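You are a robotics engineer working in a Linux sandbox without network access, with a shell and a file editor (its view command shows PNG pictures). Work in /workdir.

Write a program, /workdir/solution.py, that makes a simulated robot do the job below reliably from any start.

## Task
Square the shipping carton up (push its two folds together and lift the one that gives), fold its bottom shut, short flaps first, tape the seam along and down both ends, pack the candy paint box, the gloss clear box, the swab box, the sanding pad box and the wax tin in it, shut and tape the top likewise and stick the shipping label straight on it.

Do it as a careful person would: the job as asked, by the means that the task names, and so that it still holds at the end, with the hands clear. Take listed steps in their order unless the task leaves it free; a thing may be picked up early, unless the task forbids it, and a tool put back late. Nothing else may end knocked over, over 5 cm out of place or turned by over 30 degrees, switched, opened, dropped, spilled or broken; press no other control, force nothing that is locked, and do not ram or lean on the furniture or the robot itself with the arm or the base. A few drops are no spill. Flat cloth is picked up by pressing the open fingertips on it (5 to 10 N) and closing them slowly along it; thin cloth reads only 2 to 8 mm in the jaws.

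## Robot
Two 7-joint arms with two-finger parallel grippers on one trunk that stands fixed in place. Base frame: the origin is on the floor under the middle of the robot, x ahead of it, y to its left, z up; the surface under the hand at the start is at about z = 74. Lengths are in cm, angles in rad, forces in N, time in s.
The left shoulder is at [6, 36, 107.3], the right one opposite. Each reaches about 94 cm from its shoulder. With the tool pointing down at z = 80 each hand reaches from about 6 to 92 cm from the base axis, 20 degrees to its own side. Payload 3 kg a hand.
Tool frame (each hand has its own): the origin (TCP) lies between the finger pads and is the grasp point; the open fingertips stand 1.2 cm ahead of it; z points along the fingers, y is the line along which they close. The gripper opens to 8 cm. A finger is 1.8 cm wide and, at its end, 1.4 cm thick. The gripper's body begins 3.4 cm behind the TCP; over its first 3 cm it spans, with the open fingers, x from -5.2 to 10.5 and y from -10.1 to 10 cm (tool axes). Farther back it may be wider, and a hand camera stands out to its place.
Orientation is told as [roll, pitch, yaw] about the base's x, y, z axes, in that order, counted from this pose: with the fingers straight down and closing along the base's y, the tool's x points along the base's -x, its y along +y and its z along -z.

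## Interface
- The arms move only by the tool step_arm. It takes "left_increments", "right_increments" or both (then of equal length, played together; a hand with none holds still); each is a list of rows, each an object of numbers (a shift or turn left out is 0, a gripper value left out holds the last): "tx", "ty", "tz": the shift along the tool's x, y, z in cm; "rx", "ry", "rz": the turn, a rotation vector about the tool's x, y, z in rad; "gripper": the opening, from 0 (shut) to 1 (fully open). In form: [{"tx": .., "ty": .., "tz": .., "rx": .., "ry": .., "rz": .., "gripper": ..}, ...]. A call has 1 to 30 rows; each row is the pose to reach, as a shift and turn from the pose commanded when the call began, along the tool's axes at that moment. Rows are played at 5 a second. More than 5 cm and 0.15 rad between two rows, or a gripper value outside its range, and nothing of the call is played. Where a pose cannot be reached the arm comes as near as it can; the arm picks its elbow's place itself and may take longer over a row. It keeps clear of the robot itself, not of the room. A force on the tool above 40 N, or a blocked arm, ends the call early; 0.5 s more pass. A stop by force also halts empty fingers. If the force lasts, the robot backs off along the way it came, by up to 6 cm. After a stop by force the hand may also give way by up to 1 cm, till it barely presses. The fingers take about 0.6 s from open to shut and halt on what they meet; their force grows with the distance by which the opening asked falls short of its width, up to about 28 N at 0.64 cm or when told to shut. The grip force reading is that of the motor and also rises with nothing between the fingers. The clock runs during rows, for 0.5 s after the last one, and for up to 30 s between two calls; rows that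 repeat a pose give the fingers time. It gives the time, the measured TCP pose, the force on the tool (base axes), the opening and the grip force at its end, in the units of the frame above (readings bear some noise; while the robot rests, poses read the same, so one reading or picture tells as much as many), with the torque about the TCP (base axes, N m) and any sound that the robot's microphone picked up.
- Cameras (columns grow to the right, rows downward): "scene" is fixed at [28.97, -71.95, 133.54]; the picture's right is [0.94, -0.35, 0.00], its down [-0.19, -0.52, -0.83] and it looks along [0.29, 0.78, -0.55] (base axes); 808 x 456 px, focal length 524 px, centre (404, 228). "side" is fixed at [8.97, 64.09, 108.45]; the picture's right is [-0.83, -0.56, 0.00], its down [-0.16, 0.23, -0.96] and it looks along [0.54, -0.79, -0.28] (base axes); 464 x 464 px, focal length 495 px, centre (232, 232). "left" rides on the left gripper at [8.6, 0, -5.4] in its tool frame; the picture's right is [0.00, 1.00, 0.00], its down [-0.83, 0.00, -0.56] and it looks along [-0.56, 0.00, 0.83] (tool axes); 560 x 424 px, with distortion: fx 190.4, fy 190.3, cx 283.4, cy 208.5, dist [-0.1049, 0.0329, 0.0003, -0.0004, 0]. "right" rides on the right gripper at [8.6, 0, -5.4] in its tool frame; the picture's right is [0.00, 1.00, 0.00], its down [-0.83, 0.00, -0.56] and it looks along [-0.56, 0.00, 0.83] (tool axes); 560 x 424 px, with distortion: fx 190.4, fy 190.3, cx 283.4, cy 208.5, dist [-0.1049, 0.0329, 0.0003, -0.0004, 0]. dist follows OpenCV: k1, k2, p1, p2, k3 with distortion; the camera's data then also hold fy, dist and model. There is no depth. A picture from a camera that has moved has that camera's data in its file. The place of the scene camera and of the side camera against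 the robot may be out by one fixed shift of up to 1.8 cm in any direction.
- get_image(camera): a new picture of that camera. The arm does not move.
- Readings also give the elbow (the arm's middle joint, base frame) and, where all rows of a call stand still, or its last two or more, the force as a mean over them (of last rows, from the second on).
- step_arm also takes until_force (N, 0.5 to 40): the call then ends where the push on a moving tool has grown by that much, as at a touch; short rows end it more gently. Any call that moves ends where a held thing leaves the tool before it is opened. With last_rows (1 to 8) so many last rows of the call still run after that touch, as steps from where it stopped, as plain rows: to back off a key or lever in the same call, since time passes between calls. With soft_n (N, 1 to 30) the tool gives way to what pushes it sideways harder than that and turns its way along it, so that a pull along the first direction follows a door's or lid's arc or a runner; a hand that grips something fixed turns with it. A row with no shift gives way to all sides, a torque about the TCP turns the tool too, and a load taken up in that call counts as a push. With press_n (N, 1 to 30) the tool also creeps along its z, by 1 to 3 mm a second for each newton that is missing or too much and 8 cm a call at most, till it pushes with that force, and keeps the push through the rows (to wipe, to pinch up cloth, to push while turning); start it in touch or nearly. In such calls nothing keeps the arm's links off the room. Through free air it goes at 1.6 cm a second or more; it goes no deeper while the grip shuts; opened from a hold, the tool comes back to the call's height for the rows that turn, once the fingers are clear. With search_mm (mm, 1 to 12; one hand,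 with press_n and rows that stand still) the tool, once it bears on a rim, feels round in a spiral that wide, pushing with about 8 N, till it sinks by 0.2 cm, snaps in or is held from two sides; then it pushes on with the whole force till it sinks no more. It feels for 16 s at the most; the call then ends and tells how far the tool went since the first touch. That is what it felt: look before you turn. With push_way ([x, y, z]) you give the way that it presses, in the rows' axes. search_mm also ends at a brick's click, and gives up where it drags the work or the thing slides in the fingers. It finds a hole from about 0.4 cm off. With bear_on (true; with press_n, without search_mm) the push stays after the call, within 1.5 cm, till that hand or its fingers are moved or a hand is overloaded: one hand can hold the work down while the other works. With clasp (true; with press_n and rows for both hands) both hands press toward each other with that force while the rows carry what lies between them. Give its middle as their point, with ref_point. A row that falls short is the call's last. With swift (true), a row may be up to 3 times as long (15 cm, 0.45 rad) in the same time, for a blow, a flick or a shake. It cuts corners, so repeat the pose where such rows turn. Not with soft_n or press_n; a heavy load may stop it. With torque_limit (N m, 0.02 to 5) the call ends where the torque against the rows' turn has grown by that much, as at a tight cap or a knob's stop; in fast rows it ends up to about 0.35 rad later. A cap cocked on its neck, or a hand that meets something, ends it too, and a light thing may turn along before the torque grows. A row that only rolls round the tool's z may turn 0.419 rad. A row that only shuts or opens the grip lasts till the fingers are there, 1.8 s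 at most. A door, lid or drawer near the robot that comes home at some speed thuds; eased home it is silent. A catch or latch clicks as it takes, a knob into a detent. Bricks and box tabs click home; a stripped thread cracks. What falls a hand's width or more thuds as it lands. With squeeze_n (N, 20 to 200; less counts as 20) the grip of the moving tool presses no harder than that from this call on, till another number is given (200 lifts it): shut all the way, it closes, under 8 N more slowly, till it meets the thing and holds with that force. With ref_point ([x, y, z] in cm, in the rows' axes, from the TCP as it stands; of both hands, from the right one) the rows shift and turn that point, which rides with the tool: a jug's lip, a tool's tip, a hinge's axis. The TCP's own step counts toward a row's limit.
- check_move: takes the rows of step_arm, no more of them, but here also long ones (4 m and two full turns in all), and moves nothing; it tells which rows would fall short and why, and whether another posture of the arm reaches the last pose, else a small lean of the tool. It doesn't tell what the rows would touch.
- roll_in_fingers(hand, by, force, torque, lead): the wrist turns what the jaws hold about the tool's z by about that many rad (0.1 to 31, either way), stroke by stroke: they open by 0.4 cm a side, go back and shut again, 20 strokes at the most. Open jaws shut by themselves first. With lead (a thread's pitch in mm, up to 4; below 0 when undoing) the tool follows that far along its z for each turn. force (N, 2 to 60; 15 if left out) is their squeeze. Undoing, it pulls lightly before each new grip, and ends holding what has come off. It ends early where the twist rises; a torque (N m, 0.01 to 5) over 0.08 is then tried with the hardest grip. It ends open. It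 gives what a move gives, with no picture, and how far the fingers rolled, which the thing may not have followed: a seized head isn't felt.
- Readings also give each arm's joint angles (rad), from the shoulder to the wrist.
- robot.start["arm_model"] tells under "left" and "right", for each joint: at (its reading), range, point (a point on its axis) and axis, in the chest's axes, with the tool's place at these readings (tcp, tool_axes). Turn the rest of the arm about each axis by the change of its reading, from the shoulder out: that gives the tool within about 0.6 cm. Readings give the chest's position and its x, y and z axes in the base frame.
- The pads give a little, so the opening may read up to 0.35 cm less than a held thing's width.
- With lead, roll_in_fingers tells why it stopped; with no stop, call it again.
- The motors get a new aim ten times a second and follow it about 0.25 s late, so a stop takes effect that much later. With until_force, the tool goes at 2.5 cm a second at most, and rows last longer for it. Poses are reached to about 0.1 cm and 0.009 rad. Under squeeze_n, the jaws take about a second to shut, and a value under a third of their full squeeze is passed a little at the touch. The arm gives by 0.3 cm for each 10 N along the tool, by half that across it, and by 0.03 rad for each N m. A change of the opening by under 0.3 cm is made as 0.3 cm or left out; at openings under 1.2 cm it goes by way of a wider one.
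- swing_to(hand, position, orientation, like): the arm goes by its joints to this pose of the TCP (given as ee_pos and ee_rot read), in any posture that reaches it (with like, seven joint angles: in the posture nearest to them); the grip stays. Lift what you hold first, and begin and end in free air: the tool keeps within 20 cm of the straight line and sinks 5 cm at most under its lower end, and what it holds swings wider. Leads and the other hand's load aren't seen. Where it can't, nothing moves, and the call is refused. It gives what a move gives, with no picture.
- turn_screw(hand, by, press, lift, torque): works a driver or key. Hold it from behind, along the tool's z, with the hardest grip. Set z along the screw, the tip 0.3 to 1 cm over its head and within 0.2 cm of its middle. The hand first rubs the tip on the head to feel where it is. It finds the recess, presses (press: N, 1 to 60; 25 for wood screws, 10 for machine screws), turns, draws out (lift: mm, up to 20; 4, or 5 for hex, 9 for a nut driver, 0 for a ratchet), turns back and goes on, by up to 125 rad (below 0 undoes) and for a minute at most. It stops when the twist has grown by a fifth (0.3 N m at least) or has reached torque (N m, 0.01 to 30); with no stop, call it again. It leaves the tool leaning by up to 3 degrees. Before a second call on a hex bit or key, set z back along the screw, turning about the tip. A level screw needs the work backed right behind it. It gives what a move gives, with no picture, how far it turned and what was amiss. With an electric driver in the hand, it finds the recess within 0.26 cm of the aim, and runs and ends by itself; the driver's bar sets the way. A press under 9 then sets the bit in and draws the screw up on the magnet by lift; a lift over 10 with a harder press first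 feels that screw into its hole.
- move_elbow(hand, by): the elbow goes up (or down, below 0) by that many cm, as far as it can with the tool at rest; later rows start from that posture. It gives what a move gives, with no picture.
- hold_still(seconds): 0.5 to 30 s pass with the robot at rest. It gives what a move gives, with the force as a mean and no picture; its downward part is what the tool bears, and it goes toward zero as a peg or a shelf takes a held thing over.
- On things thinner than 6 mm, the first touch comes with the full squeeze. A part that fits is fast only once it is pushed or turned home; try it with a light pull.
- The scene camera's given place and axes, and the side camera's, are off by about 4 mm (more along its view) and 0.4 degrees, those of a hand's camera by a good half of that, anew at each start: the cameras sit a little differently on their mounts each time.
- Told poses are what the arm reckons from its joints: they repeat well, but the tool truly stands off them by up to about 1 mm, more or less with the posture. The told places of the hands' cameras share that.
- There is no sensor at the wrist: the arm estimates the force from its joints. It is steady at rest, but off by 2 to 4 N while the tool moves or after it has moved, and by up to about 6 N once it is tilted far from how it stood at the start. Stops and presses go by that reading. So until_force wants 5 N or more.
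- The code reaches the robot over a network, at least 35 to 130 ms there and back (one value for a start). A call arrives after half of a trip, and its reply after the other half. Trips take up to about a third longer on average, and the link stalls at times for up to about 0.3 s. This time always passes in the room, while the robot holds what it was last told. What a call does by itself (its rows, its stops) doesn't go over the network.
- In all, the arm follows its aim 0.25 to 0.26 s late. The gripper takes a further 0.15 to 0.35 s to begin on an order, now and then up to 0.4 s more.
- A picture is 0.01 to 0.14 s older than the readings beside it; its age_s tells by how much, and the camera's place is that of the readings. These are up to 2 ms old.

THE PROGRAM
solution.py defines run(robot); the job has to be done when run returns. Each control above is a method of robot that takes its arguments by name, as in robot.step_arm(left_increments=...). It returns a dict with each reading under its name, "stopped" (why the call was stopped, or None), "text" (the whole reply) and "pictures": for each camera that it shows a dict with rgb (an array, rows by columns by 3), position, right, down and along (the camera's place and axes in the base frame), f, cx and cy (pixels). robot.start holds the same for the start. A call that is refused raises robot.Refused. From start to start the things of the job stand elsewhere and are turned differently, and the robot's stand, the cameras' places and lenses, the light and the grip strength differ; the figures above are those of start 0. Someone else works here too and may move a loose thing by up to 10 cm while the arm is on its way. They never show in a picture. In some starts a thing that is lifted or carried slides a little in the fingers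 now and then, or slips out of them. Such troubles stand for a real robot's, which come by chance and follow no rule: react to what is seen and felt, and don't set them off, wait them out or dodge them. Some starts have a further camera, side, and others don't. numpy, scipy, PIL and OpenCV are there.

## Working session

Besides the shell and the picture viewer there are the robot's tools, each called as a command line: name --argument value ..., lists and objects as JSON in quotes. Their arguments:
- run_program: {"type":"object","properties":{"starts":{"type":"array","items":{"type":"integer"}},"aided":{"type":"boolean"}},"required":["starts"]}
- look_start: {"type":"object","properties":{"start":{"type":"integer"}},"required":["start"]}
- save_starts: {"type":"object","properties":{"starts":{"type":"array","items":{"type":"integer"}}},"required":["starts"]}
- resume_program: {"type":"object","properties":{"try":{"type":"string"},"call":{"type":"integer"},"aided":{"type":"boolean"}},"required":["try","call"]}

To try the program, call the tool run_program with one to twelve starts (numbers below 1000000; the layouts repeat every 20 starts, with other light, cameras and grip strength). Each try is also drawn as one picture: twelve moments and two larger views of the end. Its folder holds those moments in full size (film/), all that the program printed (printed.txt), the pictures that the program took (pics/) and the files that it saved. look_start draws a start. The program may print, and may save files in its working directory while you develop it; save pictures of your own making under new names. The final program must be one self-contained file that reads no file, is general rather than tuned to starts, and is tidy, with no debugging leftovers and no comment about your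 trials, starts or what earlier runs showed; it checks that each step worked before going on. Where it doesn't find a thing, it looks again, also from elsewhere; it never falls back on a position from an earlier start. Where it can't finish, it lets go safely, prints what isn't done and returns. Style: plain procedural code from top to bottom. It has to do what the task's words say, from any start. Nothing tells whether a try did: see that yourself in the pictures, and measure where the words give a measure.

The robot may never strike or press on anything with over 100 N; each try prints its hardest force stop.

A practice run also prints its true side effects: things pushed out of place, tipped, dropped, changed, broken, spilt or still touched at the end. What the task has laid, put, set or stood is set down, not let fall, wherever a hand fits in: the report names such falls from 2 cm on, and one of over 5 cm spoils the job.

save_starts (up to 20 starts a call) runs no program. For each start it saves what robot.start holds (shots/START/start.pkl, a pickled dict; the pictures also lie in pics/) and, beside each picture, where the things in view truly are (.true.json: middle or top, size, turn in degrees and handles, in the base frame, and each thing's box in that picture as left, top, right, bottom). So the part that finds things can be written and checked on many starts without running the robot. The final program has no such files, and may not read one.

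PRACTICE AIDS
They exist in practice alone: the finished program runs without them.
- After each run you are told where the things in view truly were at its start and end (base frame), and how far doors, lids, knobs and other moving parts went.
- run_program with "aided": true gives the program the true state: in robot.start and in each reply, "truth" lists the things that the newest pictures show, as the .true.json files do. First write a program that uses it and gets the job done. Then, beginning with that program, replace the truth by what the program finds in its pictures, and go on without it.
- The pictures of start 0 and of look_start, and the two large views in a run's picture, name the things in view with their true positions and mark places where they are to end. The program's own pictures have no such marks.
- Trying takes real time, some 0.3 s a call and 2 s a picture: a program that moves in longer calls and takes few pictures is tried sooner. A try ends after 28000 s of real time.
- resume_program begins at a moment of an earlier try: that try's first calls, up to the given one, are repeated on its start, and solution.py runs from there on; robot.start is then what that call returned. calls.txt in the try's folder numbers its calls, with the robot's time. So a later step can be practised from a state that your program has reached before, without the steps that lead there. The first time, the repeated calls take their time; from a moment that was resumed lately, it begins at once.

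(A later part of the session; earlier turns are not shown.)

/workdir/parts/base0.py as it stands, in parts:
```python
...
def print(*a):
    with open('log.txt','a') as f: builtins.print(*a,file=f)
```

View /workdir/tmp/o.png

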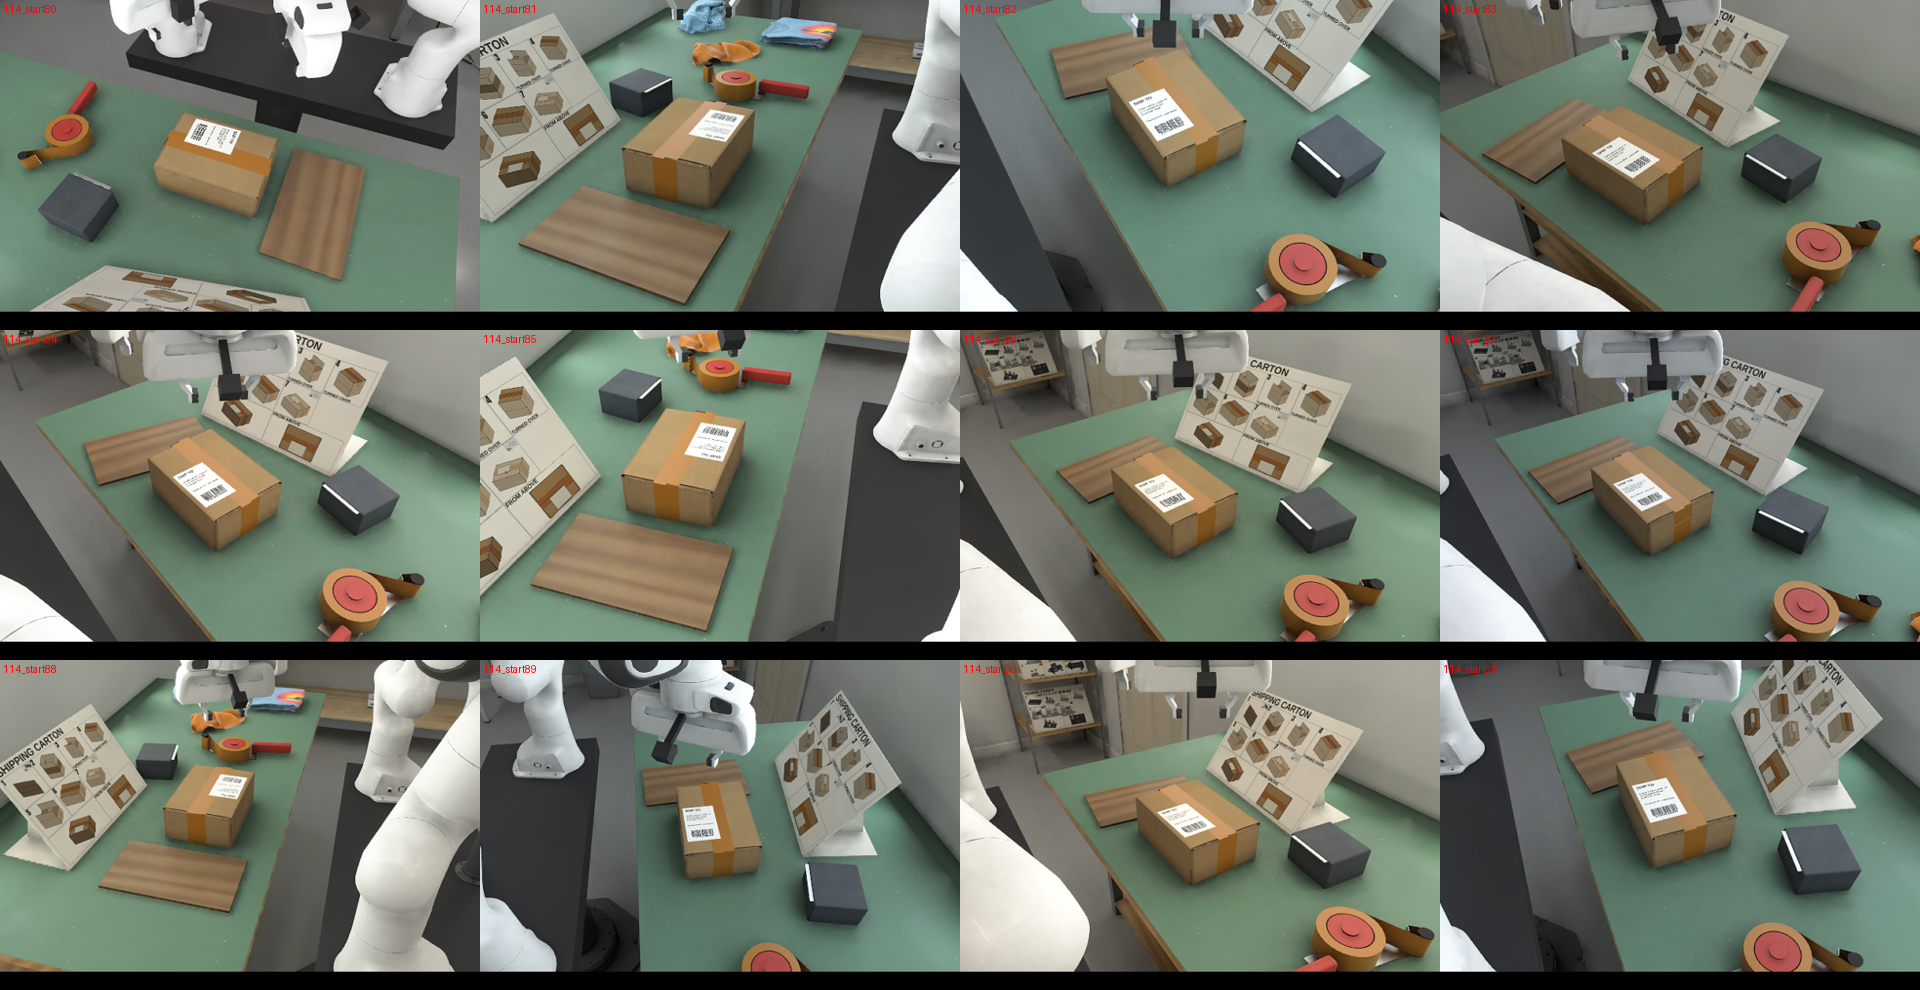

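```bash
cd /workdir && python3 - <<'E'
import glob,difflib
def load(r):
    L=[l.split() for l in open(r+'/calls.txt') if l.strip() and l.split()[0].isdigit()]
    return [(int(l[0]),float(l[1]),l[3]) for l in L]
R={r[-2:]:load(r) for r in sorted(glob.glob('runs/114_*'))}
for k,v in R.items(): print(k,len(v),v[-1][1])
def durs(v): return [(v[i][0],round(v[i][1]-v[i-1][1],1),v[i][2][:5]) for i in range(1,len(v))]
for k in ('80','81','82','84'):
    print(k,[ (d[1],d[2][:2]) for d in durs(R[k])[-62:-36]])
a=[x[2] for x in R['85']]; b=[x[2] for x in R['88']]
for op in difflib.SequenceMatcher(None,a,b,autojunk=False).get_opcodes():
    if op[0]!='equal': print(op, R['88'][min(op[3],len(b)-1)][1], b[op[3]:op[4]])
E
grep -n "^def " solution.py | head -150
```

```text
80 640 1387.9
81 640 1412.5
82 642 1394.7
83 640 1382.3
84 638 1416.6
85 646 1402.3
86 642 1370.5
87 639 1326.5
88 664 1425.1
89 663 1456.3
90 637 1369.1
91 640 1337.7
80 [(0.1, 'ge'), (10.7, 'ge'), (0.0, 'ge'), (11.2, 'sw'), (2.2, 'sw'), (0.1, 'ge'), (1.9, 'sw'), (2.3, 'sw'), (1.7, 'sw'), (1.6, 'sw'), (1.0, 'st'), (0.1, 'ge'), (1.3, 'st'), (2.1, 'st'), (1.1, 'st'), (2.2, 'st'), (5.9, 'st'), (0.1, 'ge'), (1.6, 'sw'), (1.5, 'sw'), (2.4, 'sw'), (1.7, 'sw'), (1.5, 'sw'), (1.5, 'sw'), (0.0, 'ge'), (1.2, 'st')]
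81 [(2.4, 'st'), (0.1, 'ge'), (11.7, 'ge'), (0.1, 'ge'), (11.8, 'sw'), (1.6, 'sw'), (0.0, 'ge'), (2.0, 'sw'), (1.8, 'sw'), (1.8, 'sw'), (1.0, 'st'), (0.1, 'ge'), (1.4, 'st'), (2.1, 'st'), (1.3, 'st'), (1.7, 'st'), (5.8, 'st'), (0.3, 'ge'), (1.9, 'sw'), (2.5, 'sw'), (1.9, 'sw'), (1.9, 'sw'), (0.1, 'ge'), (1.1, 'st'), (5.9, 'st'), (1.5, 'sw')]
82 [(0.1, 'ge'), (12.1, 'ge'), (0.1, 'ge'), (10.0, 'sw'), (1.5, 'sw'), (0.0, 'ge'), (2.0, 'sw'), (1.6, 'sw'), (2.0, 'sw'), (2.0, 'sw'), (1.0, 'st'), (0.1, 'ge'), (1.3, 'st'), (2.1, 'st'), (1.2, 'st'), (2.4, 'st'), (6.0, 'st'), (0.0, 'ge'), (1.8, 'sw'), (1.7, 'sw'), (1.8, 'sw'), (1.7, 'sw'), (0.0, 'ge'), (1.2, 'st'), (5.8, 'st'), (1.5, 'sw')]
84 [(0.2, 'ge'), (11.1, 'sw'), (1.7, 'sw'), (0.1, 'ge'), (2.0, 'sw'), (1.6, 'sw'), (1.6, 'sw'), (1.7, 'sw'), (1.0, 'st'), (0.1, 'ge'), (1.4, 'st'), (2.2, 'st'), (1.2, 'st'), (2.4, 'st'), (6.1, 'st'), (0.1, 'ge'), (1.7, 'sw'), (1.7, 'sw'), (2.0, 'sw'), (1.7, 'sw'), (1.6, 'sw'), (1.5, 'sw'), (0.1, 'ge'), (1.2, 'st'), (5.8, 'st'), (1.5, 'sw')]
('delete', 0, 1, 0, 0) 1.4 []
('delete', 18, 19, 17, 17) 47.2 []
('delete', 26, 27, 24, 24) 75.4 []
('insert', 79, 79, 76, 78) 210.9 ['swing_to', 'step_arm']
('delete', 248, 250, 247, 247) 598.7 []
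('insert', 477, 477, 474, 484) 1084.0 ['step_arm', 'step_arm', 'swing_to', 'swing_to', 'swing_to', 'swing_to', 'swing_to', 'swing_to', 'swing_to', 'swing_to']
('insert', 478, 478, 485, 499) 1108.5 ['swing_to', 'swing_to', 'swing_to', 'swing_to', 'swing_to', 'swing_to', 'step_arm', 'get_image', 'step_arm', 'step_arm', 'get_image', 'step_arm', 'get_image', 'swing_to']
('insert', 575, 575, 596, 597) 1310.4 ['step_arm']
('delete', 600, 602, 622, 622) 1368.5 []
('delete', 642, 644, 662, 662) 1425.1 []
78:def sin(degrees):
82:def cos(degrees):
86:def unit(vector):
90:def rot(axis, degrees):
94:def axes(z, x):
104:def at_height(point, z):
108:def shifted(pose, by):
112:def raised(poses, by):
116:def tip_at(point, turn, edge=0):
121:def between(start, end, share):
126:def apart(one, other):
133:def measured(hand):
138:def force(hand):
142:def opening(hand):
146:def rows_through(waypoints, step, turn):
158:def follow(waypoints, grip=None, step=4.0, turn=0.14, may_stop=False, **options):
185:def move(hand, pose, **options):
189:def shift(hand, by, **options):
193:def shift_both(left, right, **options):
197:def move_exactly(hand, pose, **options):
204:def set_grip(hand, width):
208:def wait(seconds):
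212:def arm_pose(hand, joints):
227:def joints_for(hand, joints, position, turn=None):
245:def swing(hand, pose, joints):
266:def straying(hand, start, end):
272:def travel(hand, pose, posture, rise=0.0, roll=0.0):
287:def swing_elbow():
292:def park(hand, rise=4.0):
299:def back_off(hand):
306:def let_go(hand):
316:def ramp(values, low, high):
333:def log_colours(picture):
337:def grey_of(picture):
342:def view_from(picture, grey, width):
352:def look(hand, width=None):
359:def seen_from(view, origin, frame):
364:def on_screen(view, points):
370:def sample(view, image, points):
379:def prism(outline, low, high):
385:def block(half_x, half_y, low, high, x=0.0, y=0.0):
389:def drum(radius, low, high, x=0.0, y=0.0):
393:def placed(points, places):
400:def outline(view, faces, place, spacing):
421:def contrast(view, image, points, normals, places, depth):
431:def match(views, colour, faces, guess, reach, turn, step=1.0):
449:def match_loosely(views, colour, faces, guess, reach, turn, step):
456:def mount_error(hand, picture):
472:def gun_looks(attitude, yaw=0):
485:def handle_shape(height, pitch):
489:def lying_shape(angle, near=WALL / 2 + FLAP):
498:def standing_shape(top, short, long):
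509:def standing_shapes(top):
513:def good_shape(good, base):
520:def fallen_shapes(good):
531:def label_shape(height):
537:def half_turns(degrees):
542:def near(place, other, distance, turn):
546:def view_pose(target, side, back, height):
551:def look_from(hand, pose, posture='down', rise=3.0, roll=0.0):
559:def find(name, views_of, looks, area, reach, turn, clear, step=1.0, fit=match):
571:def close_in(name, hand, hover, colour, faces, place, turn, grip):
583:def find_carton(shapes, area):
594:def check_carton(hands, faces, place):
601:def tape_along(views, place, top):
614:def pinch(way):
619:def slide_flat(place):
645:def tube(corner, angle, lean):
652:def corner_of(place, angle):
656:def leaning(tilt):
661:def prise_open(place):
696:def overfold(corner, start):
718:def square_up():
741:def clasp_poses(middle, frame, half):
748:def reach_for_clasp(middle, frame):
757:def clasp(middle, frame):
769:def carry(start, goal, height):
785:def holding_carton(place, top):
793:def carry_to(spot, start, top, height):
804:def stand_up():
817:def carton_posture():
826:def turn_over():
844:def find_standing(top, spot=STATION, slack=3.0):
859:def folding(hinge, inward, camera, angle, clear=0.0):
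867:def fold_short_flaps(place, top, flaps):
884:def fold_long_flaps(place, top):
906:def fold_flaps(top):
925:def holding_gun(origin, frame):
930:def at_gun(place, above=0.0):
934:def rolling(point, along, lean):
941:def holds_gun():
945:def hub_in_fingers():
953:def gun_sits_well():
957:def find_gun():
969:def over_gun(place, way, above, camera):
975:def grip_gun_from_above(place, attitude, way, camera):
990:def carry_gun(place, attitude, goal):
1002:def ease_gun_over(place):
1013:def release_gun():
1018:def over_lane(way, tilt):
1024:def tip_gun_over(direction, turning):
1036:def flip_gun(place):
1044:def fit_handle(views, place, height, pitch, scales):
1056:def free_gun():
1076:def tidy_gun(rest, distance, turn):
1099:def lay_gun(place):
1106:def reach_for_gun():
1114:def lift_gun(place):
1123:def take_gun():
1135:def put_gun_back(rest):
1154:def hold_flaps(place, top):
1164:def run_tape(place, top):
1221:def tape_seam(top):
1242:def board_views(target, higher):
1246:def come_down(hover, roll):
1253:def tip_good_over(good, place, tall):
1265:def make_room(good, place, views):
1305:def tidy_good(good):
1319:def is_packed(good, carton):
1328:def pack(good):
1413:def pinching(forward, pitch):
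1418:def at_label(place, ahead, above):
1424:def take_label():
1441:def label_in_fingers(view):
1451:def lay_label(place):
1472:def press_label(place):
1491:def stick_label():
1515:def attempt(name, step, *arguments):
1534:def run(robot):
```

```bash
cd /workdir && sed -n 1099,1240p solution.py; sed -n 470,505p runs/114_start88/calls.txt; ls runs/114_start88/pics | tr '\n' ' '
```

```text
def lay_gun(place):
    """Set the gun down at a place, if it is still in the fingers, and take the hand off it."""
    if holds_gun():
        move('right', at_gun(place, -0.3), step=0.8, until_force=12, may_stop=True)
    release_gun()


def reach_for_gun():
    """Hover over the gun, with the elbow out to the side. Gives the gun's place."""
    place = tidy_gun(GUN_AREA, 15, 35)
    swing_elbow()
    travel('right', at_gun(place, 14), 'at gun')
    return close_in('the tape gun', 'right', lambda place: at_gun(place, 8), *gun_looks('hub up'), place, 30, 4.4)


def lift_gun(place):
    """Pick the gun up by the front of its handle. True if it sits well in the fingers."""
    if not move('right', at_gun(place), step=1.5, until_force=10, may_stop=True):
        return False
    set_grip('right', 0)
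    state.hub = hub_in_fingers()
    return near(state.hub, np.zeros(3), 1.5, 1) and shift('right', Z * 12, step=1.5, may_stop=True) and gun_sits_well()


def take_gun():
    """Gives the place where the gun lay."""
    rest = place = reach_for_gun()
    for _ in range(4):
        if lift_gun(place):
            return rest
        lay_gun(place)
        park('right')
        place = reach_for_gun()
    raise Trouble('the tape gun could not be held')


def put_gun_back(rest):
    """Bring the gun back from the taping. If it has slid to the end of its handle, it is laid down from there."""
    try:
        if holds_gun() and near(hub_in_fingers(), state.hub, 2.5, 1):
            travel('right', at_gun(rest, 14), 'at gun', rise=8)
            lay_gun(rest)
        elif holds_gun():
            travel('right', over_lane(-10, 45), 'gun hanging', rise=6)
            tip_gun_over(1, (0, 45))
    except Trouble as trouble:
        if holds_gun():
            raise
        print(f'The tape gun slipped out of the fingers: {trouble}')
    park('right')
    tidy_gun(rest, 3, 15)


# ---------------------------------------------------------------- taping

def hold_flaps(place, top):
    """Hold both long flaps almost shut at their left end."""
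    along = rot(Z, place[2]) @ Y
    spot, holding = at_height(place, top) + along * 9.5, axes(-Z * cos(23) - along * sin(23), along)
    travel('left', tip_at(spot + Z * 14, holding), 'on flaps')
    check_carton(['left'], standing_shape(top, 90, HALF_SHUT), place)
    move('left', tip_at(spot + Z * 7, holding), grip=5.6)
    move('left', tip_at(spot + Z * 0.8, holding), step=1)


def run_tape(place, top):
    """Run the tape up the right wall, along the seam and down the left wall."""
    middle, (across, along, _) = at_height(place, top), rot(Z, place[2]).T
    posture = 'taping high' if top == TOP_INVERTED else 'taping low'

    def gun(way, height, lean):
        return rolling(middle + along * way + Z * height, along, lean)

    def hop(*spots):
        for spot in spots:
            move_exactly('right', gun(*spot), step=1, turn=0.1)

    def pressing(towards, newtons):
        """What press_n has to ask for, the gun being clear, so that the roller presses with so many newtons."""
        return towards, max(1.0, newtons - force('right') @ towards)

    def roll_on(start, end, towards, press, settle=0):
        state.aim['right'] = gun(*start)
        count = int(max(np.hypot(*np.subtract(end, start)[:2]) / 0.7, abs(end[2] - start[2]) / 3.5)) + 1
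        spots = [start] * settle + list(np.linspace(start, end, count + 1)[1:])
        follow([{'right': gun(*spot)} for spot in spots], press_n=float(press),
               push_way=(gun(*np.mean([start, end], axis=0))[1].T @ towards).tolist())

    travel('right', gun(-18, TOP_INVERTED - top - 3, 42), posture, rise=7)
    if not gun_sits_well():
        raise Trouble('the tape gun slid in the fingers')
    move('right', gun(-15.5, -3.6, 45))
    shift('left', -Z * 1.2, step=0.2)
    hop((-14.3, -3.6, 45))
    roll_on((-14.3, -3.6, 45), (-14.3, -0.5, 45), *pressing(along, 10), settle=12)
    hop((-14.6, 0, 45), (-13.4, 1.8, 30), (-11.4, 1.9, 17))
    down, press = pressing(-Z, 14)
    roll_on((-11.4, 1.9, 17), (-3, 1.9, 8), down, press, settle=8)
    shift('left', Z * 1.5, step=0.5)
    shift('left', along * 3 + Z * 8)
    move('left', (np.array([62.0, 42.0, 112.0]), state.aim['left'][1]))
    spots = np.linspace((-3, 1.9, 8), (11.5, 1.9, -45), 5)
    for start, end, more in zip(spots, spots[1:], (-1, 2, 6, 6)):    # harder as the handle leans forward
        roll_on(start, end, down, press + more)
    hop((11.7, 2.6, -45), (14.1, 1.6, -60), (14.4, -0.6, -72))

    holding, corner = axes(-Z - across / 2, across), middle + along * 9 + across * 6
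    travel('left', tip_at(corner + across * 10 + along * 6 + Z * 8, holding), 'over gun')
    move('left', tip_at(corner + Z * 2, holding), grip=0)
    move('left', tip_at(corner - Z * 0.5, holding), step=0.5)
    roll_on((14.4, -0.6, -72), (14.4, -4.6, -72), *pressing(-along, 10), settle=10)
    hop((14.8, -4.6, -72), (14.6, -4.6, -36))
    roll_on((14.6, -4.6, -36), (14.6, -4.65, -36), *pressing(-along, 9), settle=10)    # the blade cuts the tape
    hop((15.2, -4.6, -40))
    shift('left', Z * 3)
    shift('left', across * 10 + along * 6 + Z * 6)
    park('left')
    way_back = [{'right': gun(*spot)} for spot in np.linspace((16, 6, -40), (-19, 6, 0), 6)]
    if not follow(way_back, step=3, may_stop=True) and holds_gun():
        raise Trouble('the tape gun is caught')


def tape_seam(top):
    place = find_standing(top)[0]
    park('right')
    hold_flaps(place, top)
    rest = take_gun()
    try:
        run_tape(place, top)
    except Trouble:
        back_off('left')
        park('left')
        shift('right', Z * 12, step=1, may_stop=True)
        raise
    finally:
        put_gun_back(rest)
    place, _, views = find_standing(top)
    if min(tape_along(views, place, top)) < TAPE_SHOWS:
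        raise Trouble('the tape does not cover the seam and both ends')


# ---------------------------------------------------------------- packing
470 1072.9 s get_image
471 1077.0 s step_arm
472 1079.3 s step_arm
473 1079.4 s get_image
474 1081.6 s step_arm
475 1084.0 s step_arm
476 1086.5 s step_arm
477 1088.1 s swing_to
478 1089.8 s swing_to
479 1091.5 s swing_to
480 1093.5 s swing_to
481 1094.9 s swing_to
482 1096.4 s swing_to
483 1098.7 s swing_to
484 1099.8 s swing_to
485 1099.9 s get_image
486 1108.5 s swing_to
487 1110.5 s swing_to
488 1112.5 s swing_to
489 1114.0 s swing_to
490 1115.6 s swing_to
491 1117.2 s swing_to
492 1118.2 s step_arm
493 1118.3 s get_image
494 1122.4 s step_arm
495 1124.7 s step_arm
496 1124.8 s get_image
497 1127.0 s step_arm
498 1127.0 s get_image
499 1129.0 s swing_to
500 1131.0 s swing_to
501 1132.7 s swing_to
502 1134.4 s swing_to
503 1136.3 s swing_to
504 1138.0 s swing_to
505 1138.1 s get_image
000_left.json 000_left.png 000_right.json 000_right.png 000_scene.json 000_scene.png 000_side.json 000_side.png 006_left.json 006_left.png 008_right.json 008_right.png 023_left.json 023_left.png 029_right.json 029_right.png 051_left.json 051_left.png 056_right.json 056_right.png 081_left.json 081_left.png 086_right.json 086_right.png 087_left.json 087_left.png 089_right.json 089_right.png 116_left.json 116_left.png 120_right.json 120_right.png 121_left.json 121_left.png 123_right.json 123_right.png 124_left.json 124_left.png 125_right.json 125_right.png 128_left.json 128_left.png 129_right.json 129_right.png 137_left.json 137_left.png 139_right.json 139_right.png 142_left.json 142_left.png 143_right.json 143_right.png 151_left.json 151_left.png 153_right.json 153_right.png 166_left.json 166_left.png 169_right.json 169_right.png 170_left.json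 170_left.png 171_right.json 171_right.png 176_left.json 176_left.png 180_right.json 180_right.png 189_right.json 189_right.png 192_right.json 192_right.png 194_right.json 194_right.png 203_right.json 203_right.png 250_right.json 250_right.png 269_right.json 269_right.png 273_left.json 273_left.png 275_right.json 275_right.png 276_left.json 276_left.png 277_right.json 277_right.png 314_left.json 314_left.png 318_right.json 318_right.png 319_left.json 319_left.png 321_right.json 321_right.png 322_left.json 322_left.png 323_right.json 323_right.png 325_left.json 325_left.png 329_left.json 329_left.png 331_left.json 331_left.png 336_left.json 336_left.png 344_left.json 344_left.png 347_left.json 347_left.png 348_right.json 348_right.png 350_left.json 350_left.png 358_left.json 358_left.png 360_left.json 360_left.png 366_left.json 366_left.png 373_left.json 373_left.png 377_left.json 377_left.png 378_right.json 378_right.png 380_left.json 380_left.png 385_left.json 385_left.png 387_left.json 387_left.png 392_left.json 392_left.png 399_left.json 399_left.png 402_left.json 402_left.png 403_right.json 403_right.png 406_left.json 406_left.png 413_left.json 413_left.png 415_left.json 415_left.png 420_left.json 420_left.png 427_left.json 427_left.png 431_left.json 431_left.png 432_right.json 432_right.png 435_left.json 435_left.png 440_left.json 440_left.png 442_left.json 442_left.png 447_left.json 447_left.png 454_left.json 454_left.png 457_left.json 457_left.png 458_right.json 458_right.png 460_left.json 460_left.png 461_right.json 461_right.png 469_left.json 469_left.png 471_right.json 471_right.png 473_left.json 473_left.png 474_right.json 474_right.png 482_left.json 482_left.png 484_right.json 484_right.png 495_left.json 495_left.png 498_right.json 498_right.png 499_left.json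 499_left.png 501_right.json 501_right.png 505_left.json 505_left.png 509_right.json 509_right.png 517_right.json 517_right.png 520_right.json 520_right.png 533_right.json 533_right.png 541_right.json 541_right.png 544_right.json 544_right.png 546_right.json 546_right.png 553_right.json 553_right.png 600_right.json 600_right.png 617_right.json 617_right.png 621_left.json 621_left.png 623_right.json 623_right.png 626_left.json 626_left.png 628_right.json 628_right.png 652_left.json 652_left.png 656_right.json 656_right.png 657_left.json 657_left.png 658_right.json 658_right.png 662_right.json 662_right.png 668_right.json 668_right.png 674_right.json 674_right.png 679_left.json 679_left.png 706_left.json 706_left.png 717_right.json 717_right.png 
```

```bash
cd /workdir && python3 - <<'E'
from PIL import Image, ImageDraw
names=['509_right','517_right','520_right','533_right','541_right','544_right','546_right','553_right']
o=Image.new('RGB',(4*420,2*318))
for k,n in enumerate(names):
    o.paste(Image.open(f'runs/114_start88/pics/{n}.png').convert('RGB').resize((420,318)),(420*(k%4),318*(k//4)))
    ImageDraw.Draw(o).text((420*(k%4)+3,318*(k//4)+3),n,fill='red')
o.save('tmp/o.png')
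# bottom-seam check views of all twelve tries
import glob,re
rs=sorted(glob.glob('runs/114_*'))
o=Image.new('RGB',(6*320,4*242))
for k,r in enumerate(rs):
    L=[l.split() for l in open(r+'/calls.txt') if l.strip() and l.split()[0].isdigit()]
    pics=sorted(glob.glob(r+'/pics/*.png'),key=lambda p:int(re.search(r'/(\d+)_[a-z]+\.png',p).group(1)))
    nums=[(int(re.search(r'/(\d+)_',p).group(1)),p) for p in pics]
    # first left picture after the long gap of the first taping
    idx=[i for i in range(1,len(nums)) if nums[i][0]-nums[i-1][0]>40 and nums[i][0]>200][0]
    j=[i for i in range(idx,len(nums)) if 'left' in nums[i][1]][0]
    for m in range(2):
        x,y=320*((2*k+m)%6),242*((2*k+m)//6)
        o.paste(Image.open(nums[j+m][1]).convert('RGB').crop((120,70,440,312)),(x,y))
        ImageDraw.Draw(o).text((x+3,y+3),r[-2:]+' '+nums[j+m][1].split('/')[-1],fill='red')
o.save('tmp/o2.png')
E
```

```text
Traceback (most recent call last):
  File "<stdin>", line 17, in <module>
IndexError: list index out of range
```

View /workdir/tmp/o.png

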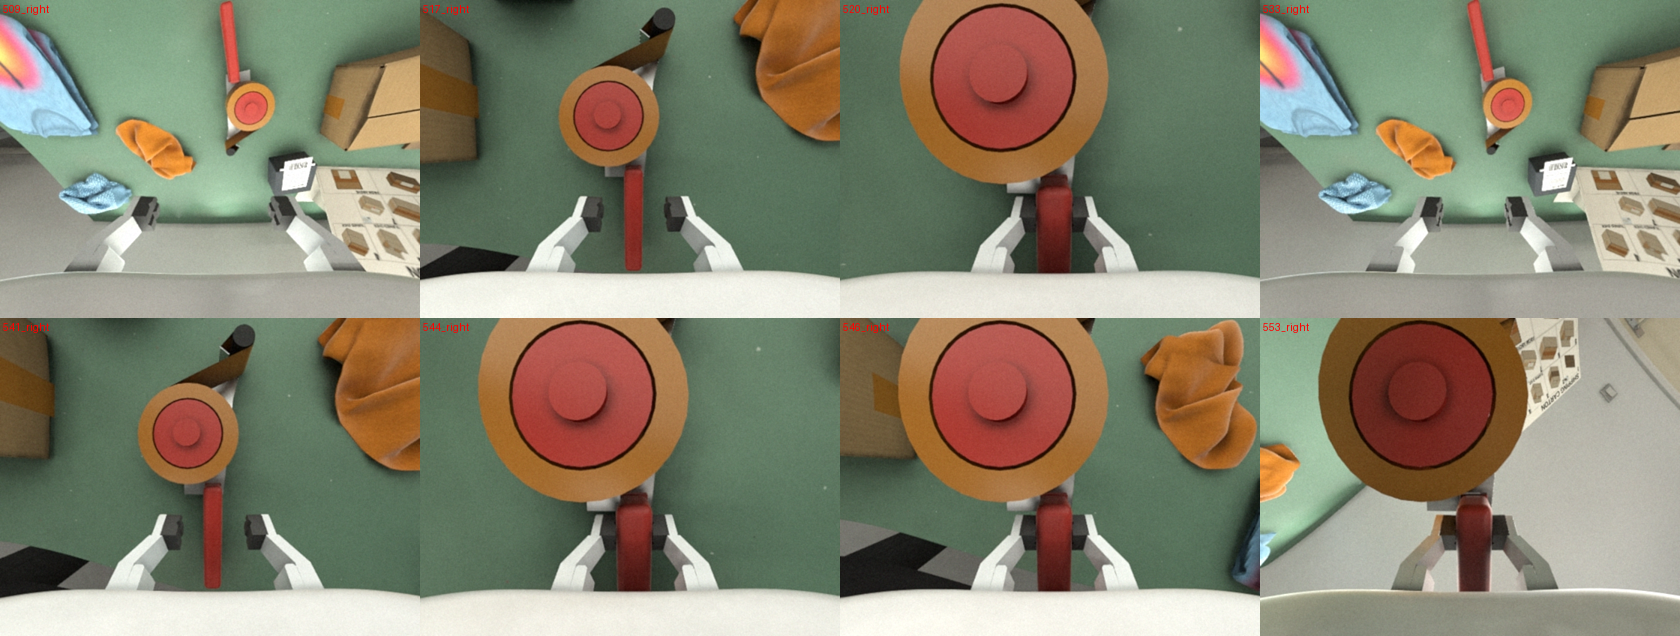

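View /workdir/tmp/o2.png

```text
The path /workdir/tmp/o2.png does not exist. Please provide a valid path.
```

```bash
cd /workdir && python3 - <<'E'
from PIL import Image, ImageDraw
import glob,re
rs=sorted(glob.glob('runs/114_*'))
o=Image.new('RGB',(6*320,4*242))
for k,r in enumerate(rs):
    pics=sorted(glob.glob(r+'/pics/*.png'),key=lambda p:int(re.search(r'/(\d+)_[a-z]+\.png',p).group(1)))
    nums=[(int(re.search(r'/(\d+)_[a-z]+\.png',p).group(1)),p) for p in pics]
    idx=[i for i in range(1,len(nums)) if nums[i][0]-nums[i-1][0]>40 and nums[i][0]>200][0]
    j=[i for i in range(idx,len(nums)) if 'left' in nums[i][1]][0]
    for m in range(2):
        x,y=320*((2*k+m)%6),242*((2*k+m)//6)
        o.paste(Image.open(nums[j+m][1]).convert('RGB').crop((120,30,440,272)),(x,y))
        ImageDraw.Draw(o).text((x+3,y+3),r[-2:]+' '+nums[j+m][1].split('/')[-1],fill='red')
o.save('tmp/o2.png')
E
```

```text
(no output)
```

View /workdir/tmp/o2.png

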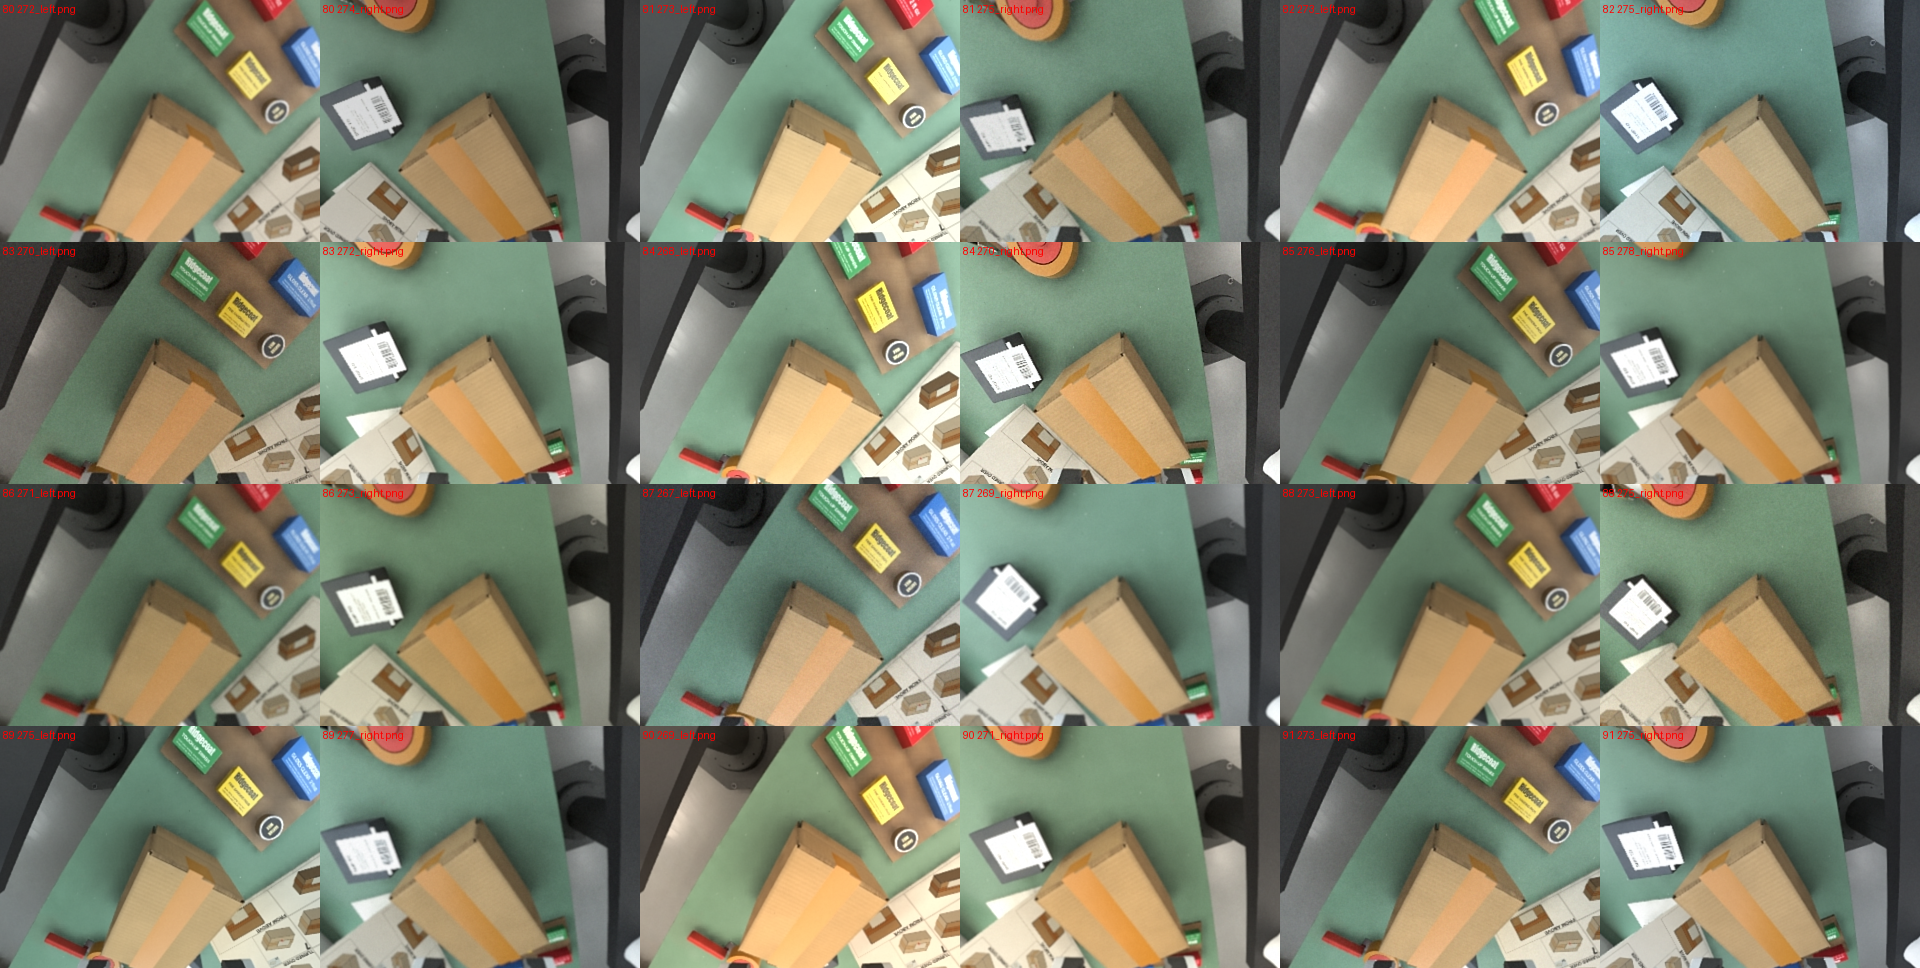

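```bash
cd /workdir && cmp solution.py runs/114_start91/solution.py && echo "identical to the version last run"; grep -n -i -E "open\(|truth|pickle|imwrite|imread|\.save\(|np\.load|debug|trial|start [0-9]" solution.py; grep -n -E "^import|^from" solution.py; sed -n 1512,1544p solution.py
```

```text
identical to the version last run
661:def prise_open(place):
730:            prise_open(place)
6:from types import SimpleNamespace
8:import cv2
9:import numpy as np
10:from scipy.spatial.transform import Rotation
         ('stick the label on', stick_label)]


def attempt(name, step, *arguments):
    """Run a step, and after trouble clear the hands and run it again. True if it worked."""
    for _ in range(8):
        try:
            step(*arguments)
            return True
        except (Trouble, state.robot.Refused) as trouble:
            print(f'Trouble while trying to {name}: {trouble}')
        try:
            for hand in HANDS:
                back_off(hand)
            for hand in HANDS:
                park(hand)
                let_go(hand)
        except Trouble as trouble:
            print(f'Trouble while clearing the hands: {trouble}')
    return False


def run(robot):
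    state.robot, state.last, state.arms = robot, robot.start, robot.start['arm_model']
    state.aim = {hand: measured(hand) for hand in HANDS}
    state.grey = {hand: grey_of(robot.start['pictures'][hand]) for hand in HANDS}
    state.mount = {hand: mount_error(hand, robot.start['pictures'][hand]) for hand in HANDS}
    state.bias = np.zeros(3)
    for done, step in enumerate(STEPS):
        if not attempt(*step):
            print('Not done: ' + '; '.join(name for name, *_ in STEPS[done:]) + '.')
            return
    print('The carton is packed, taped and labelled.')
```

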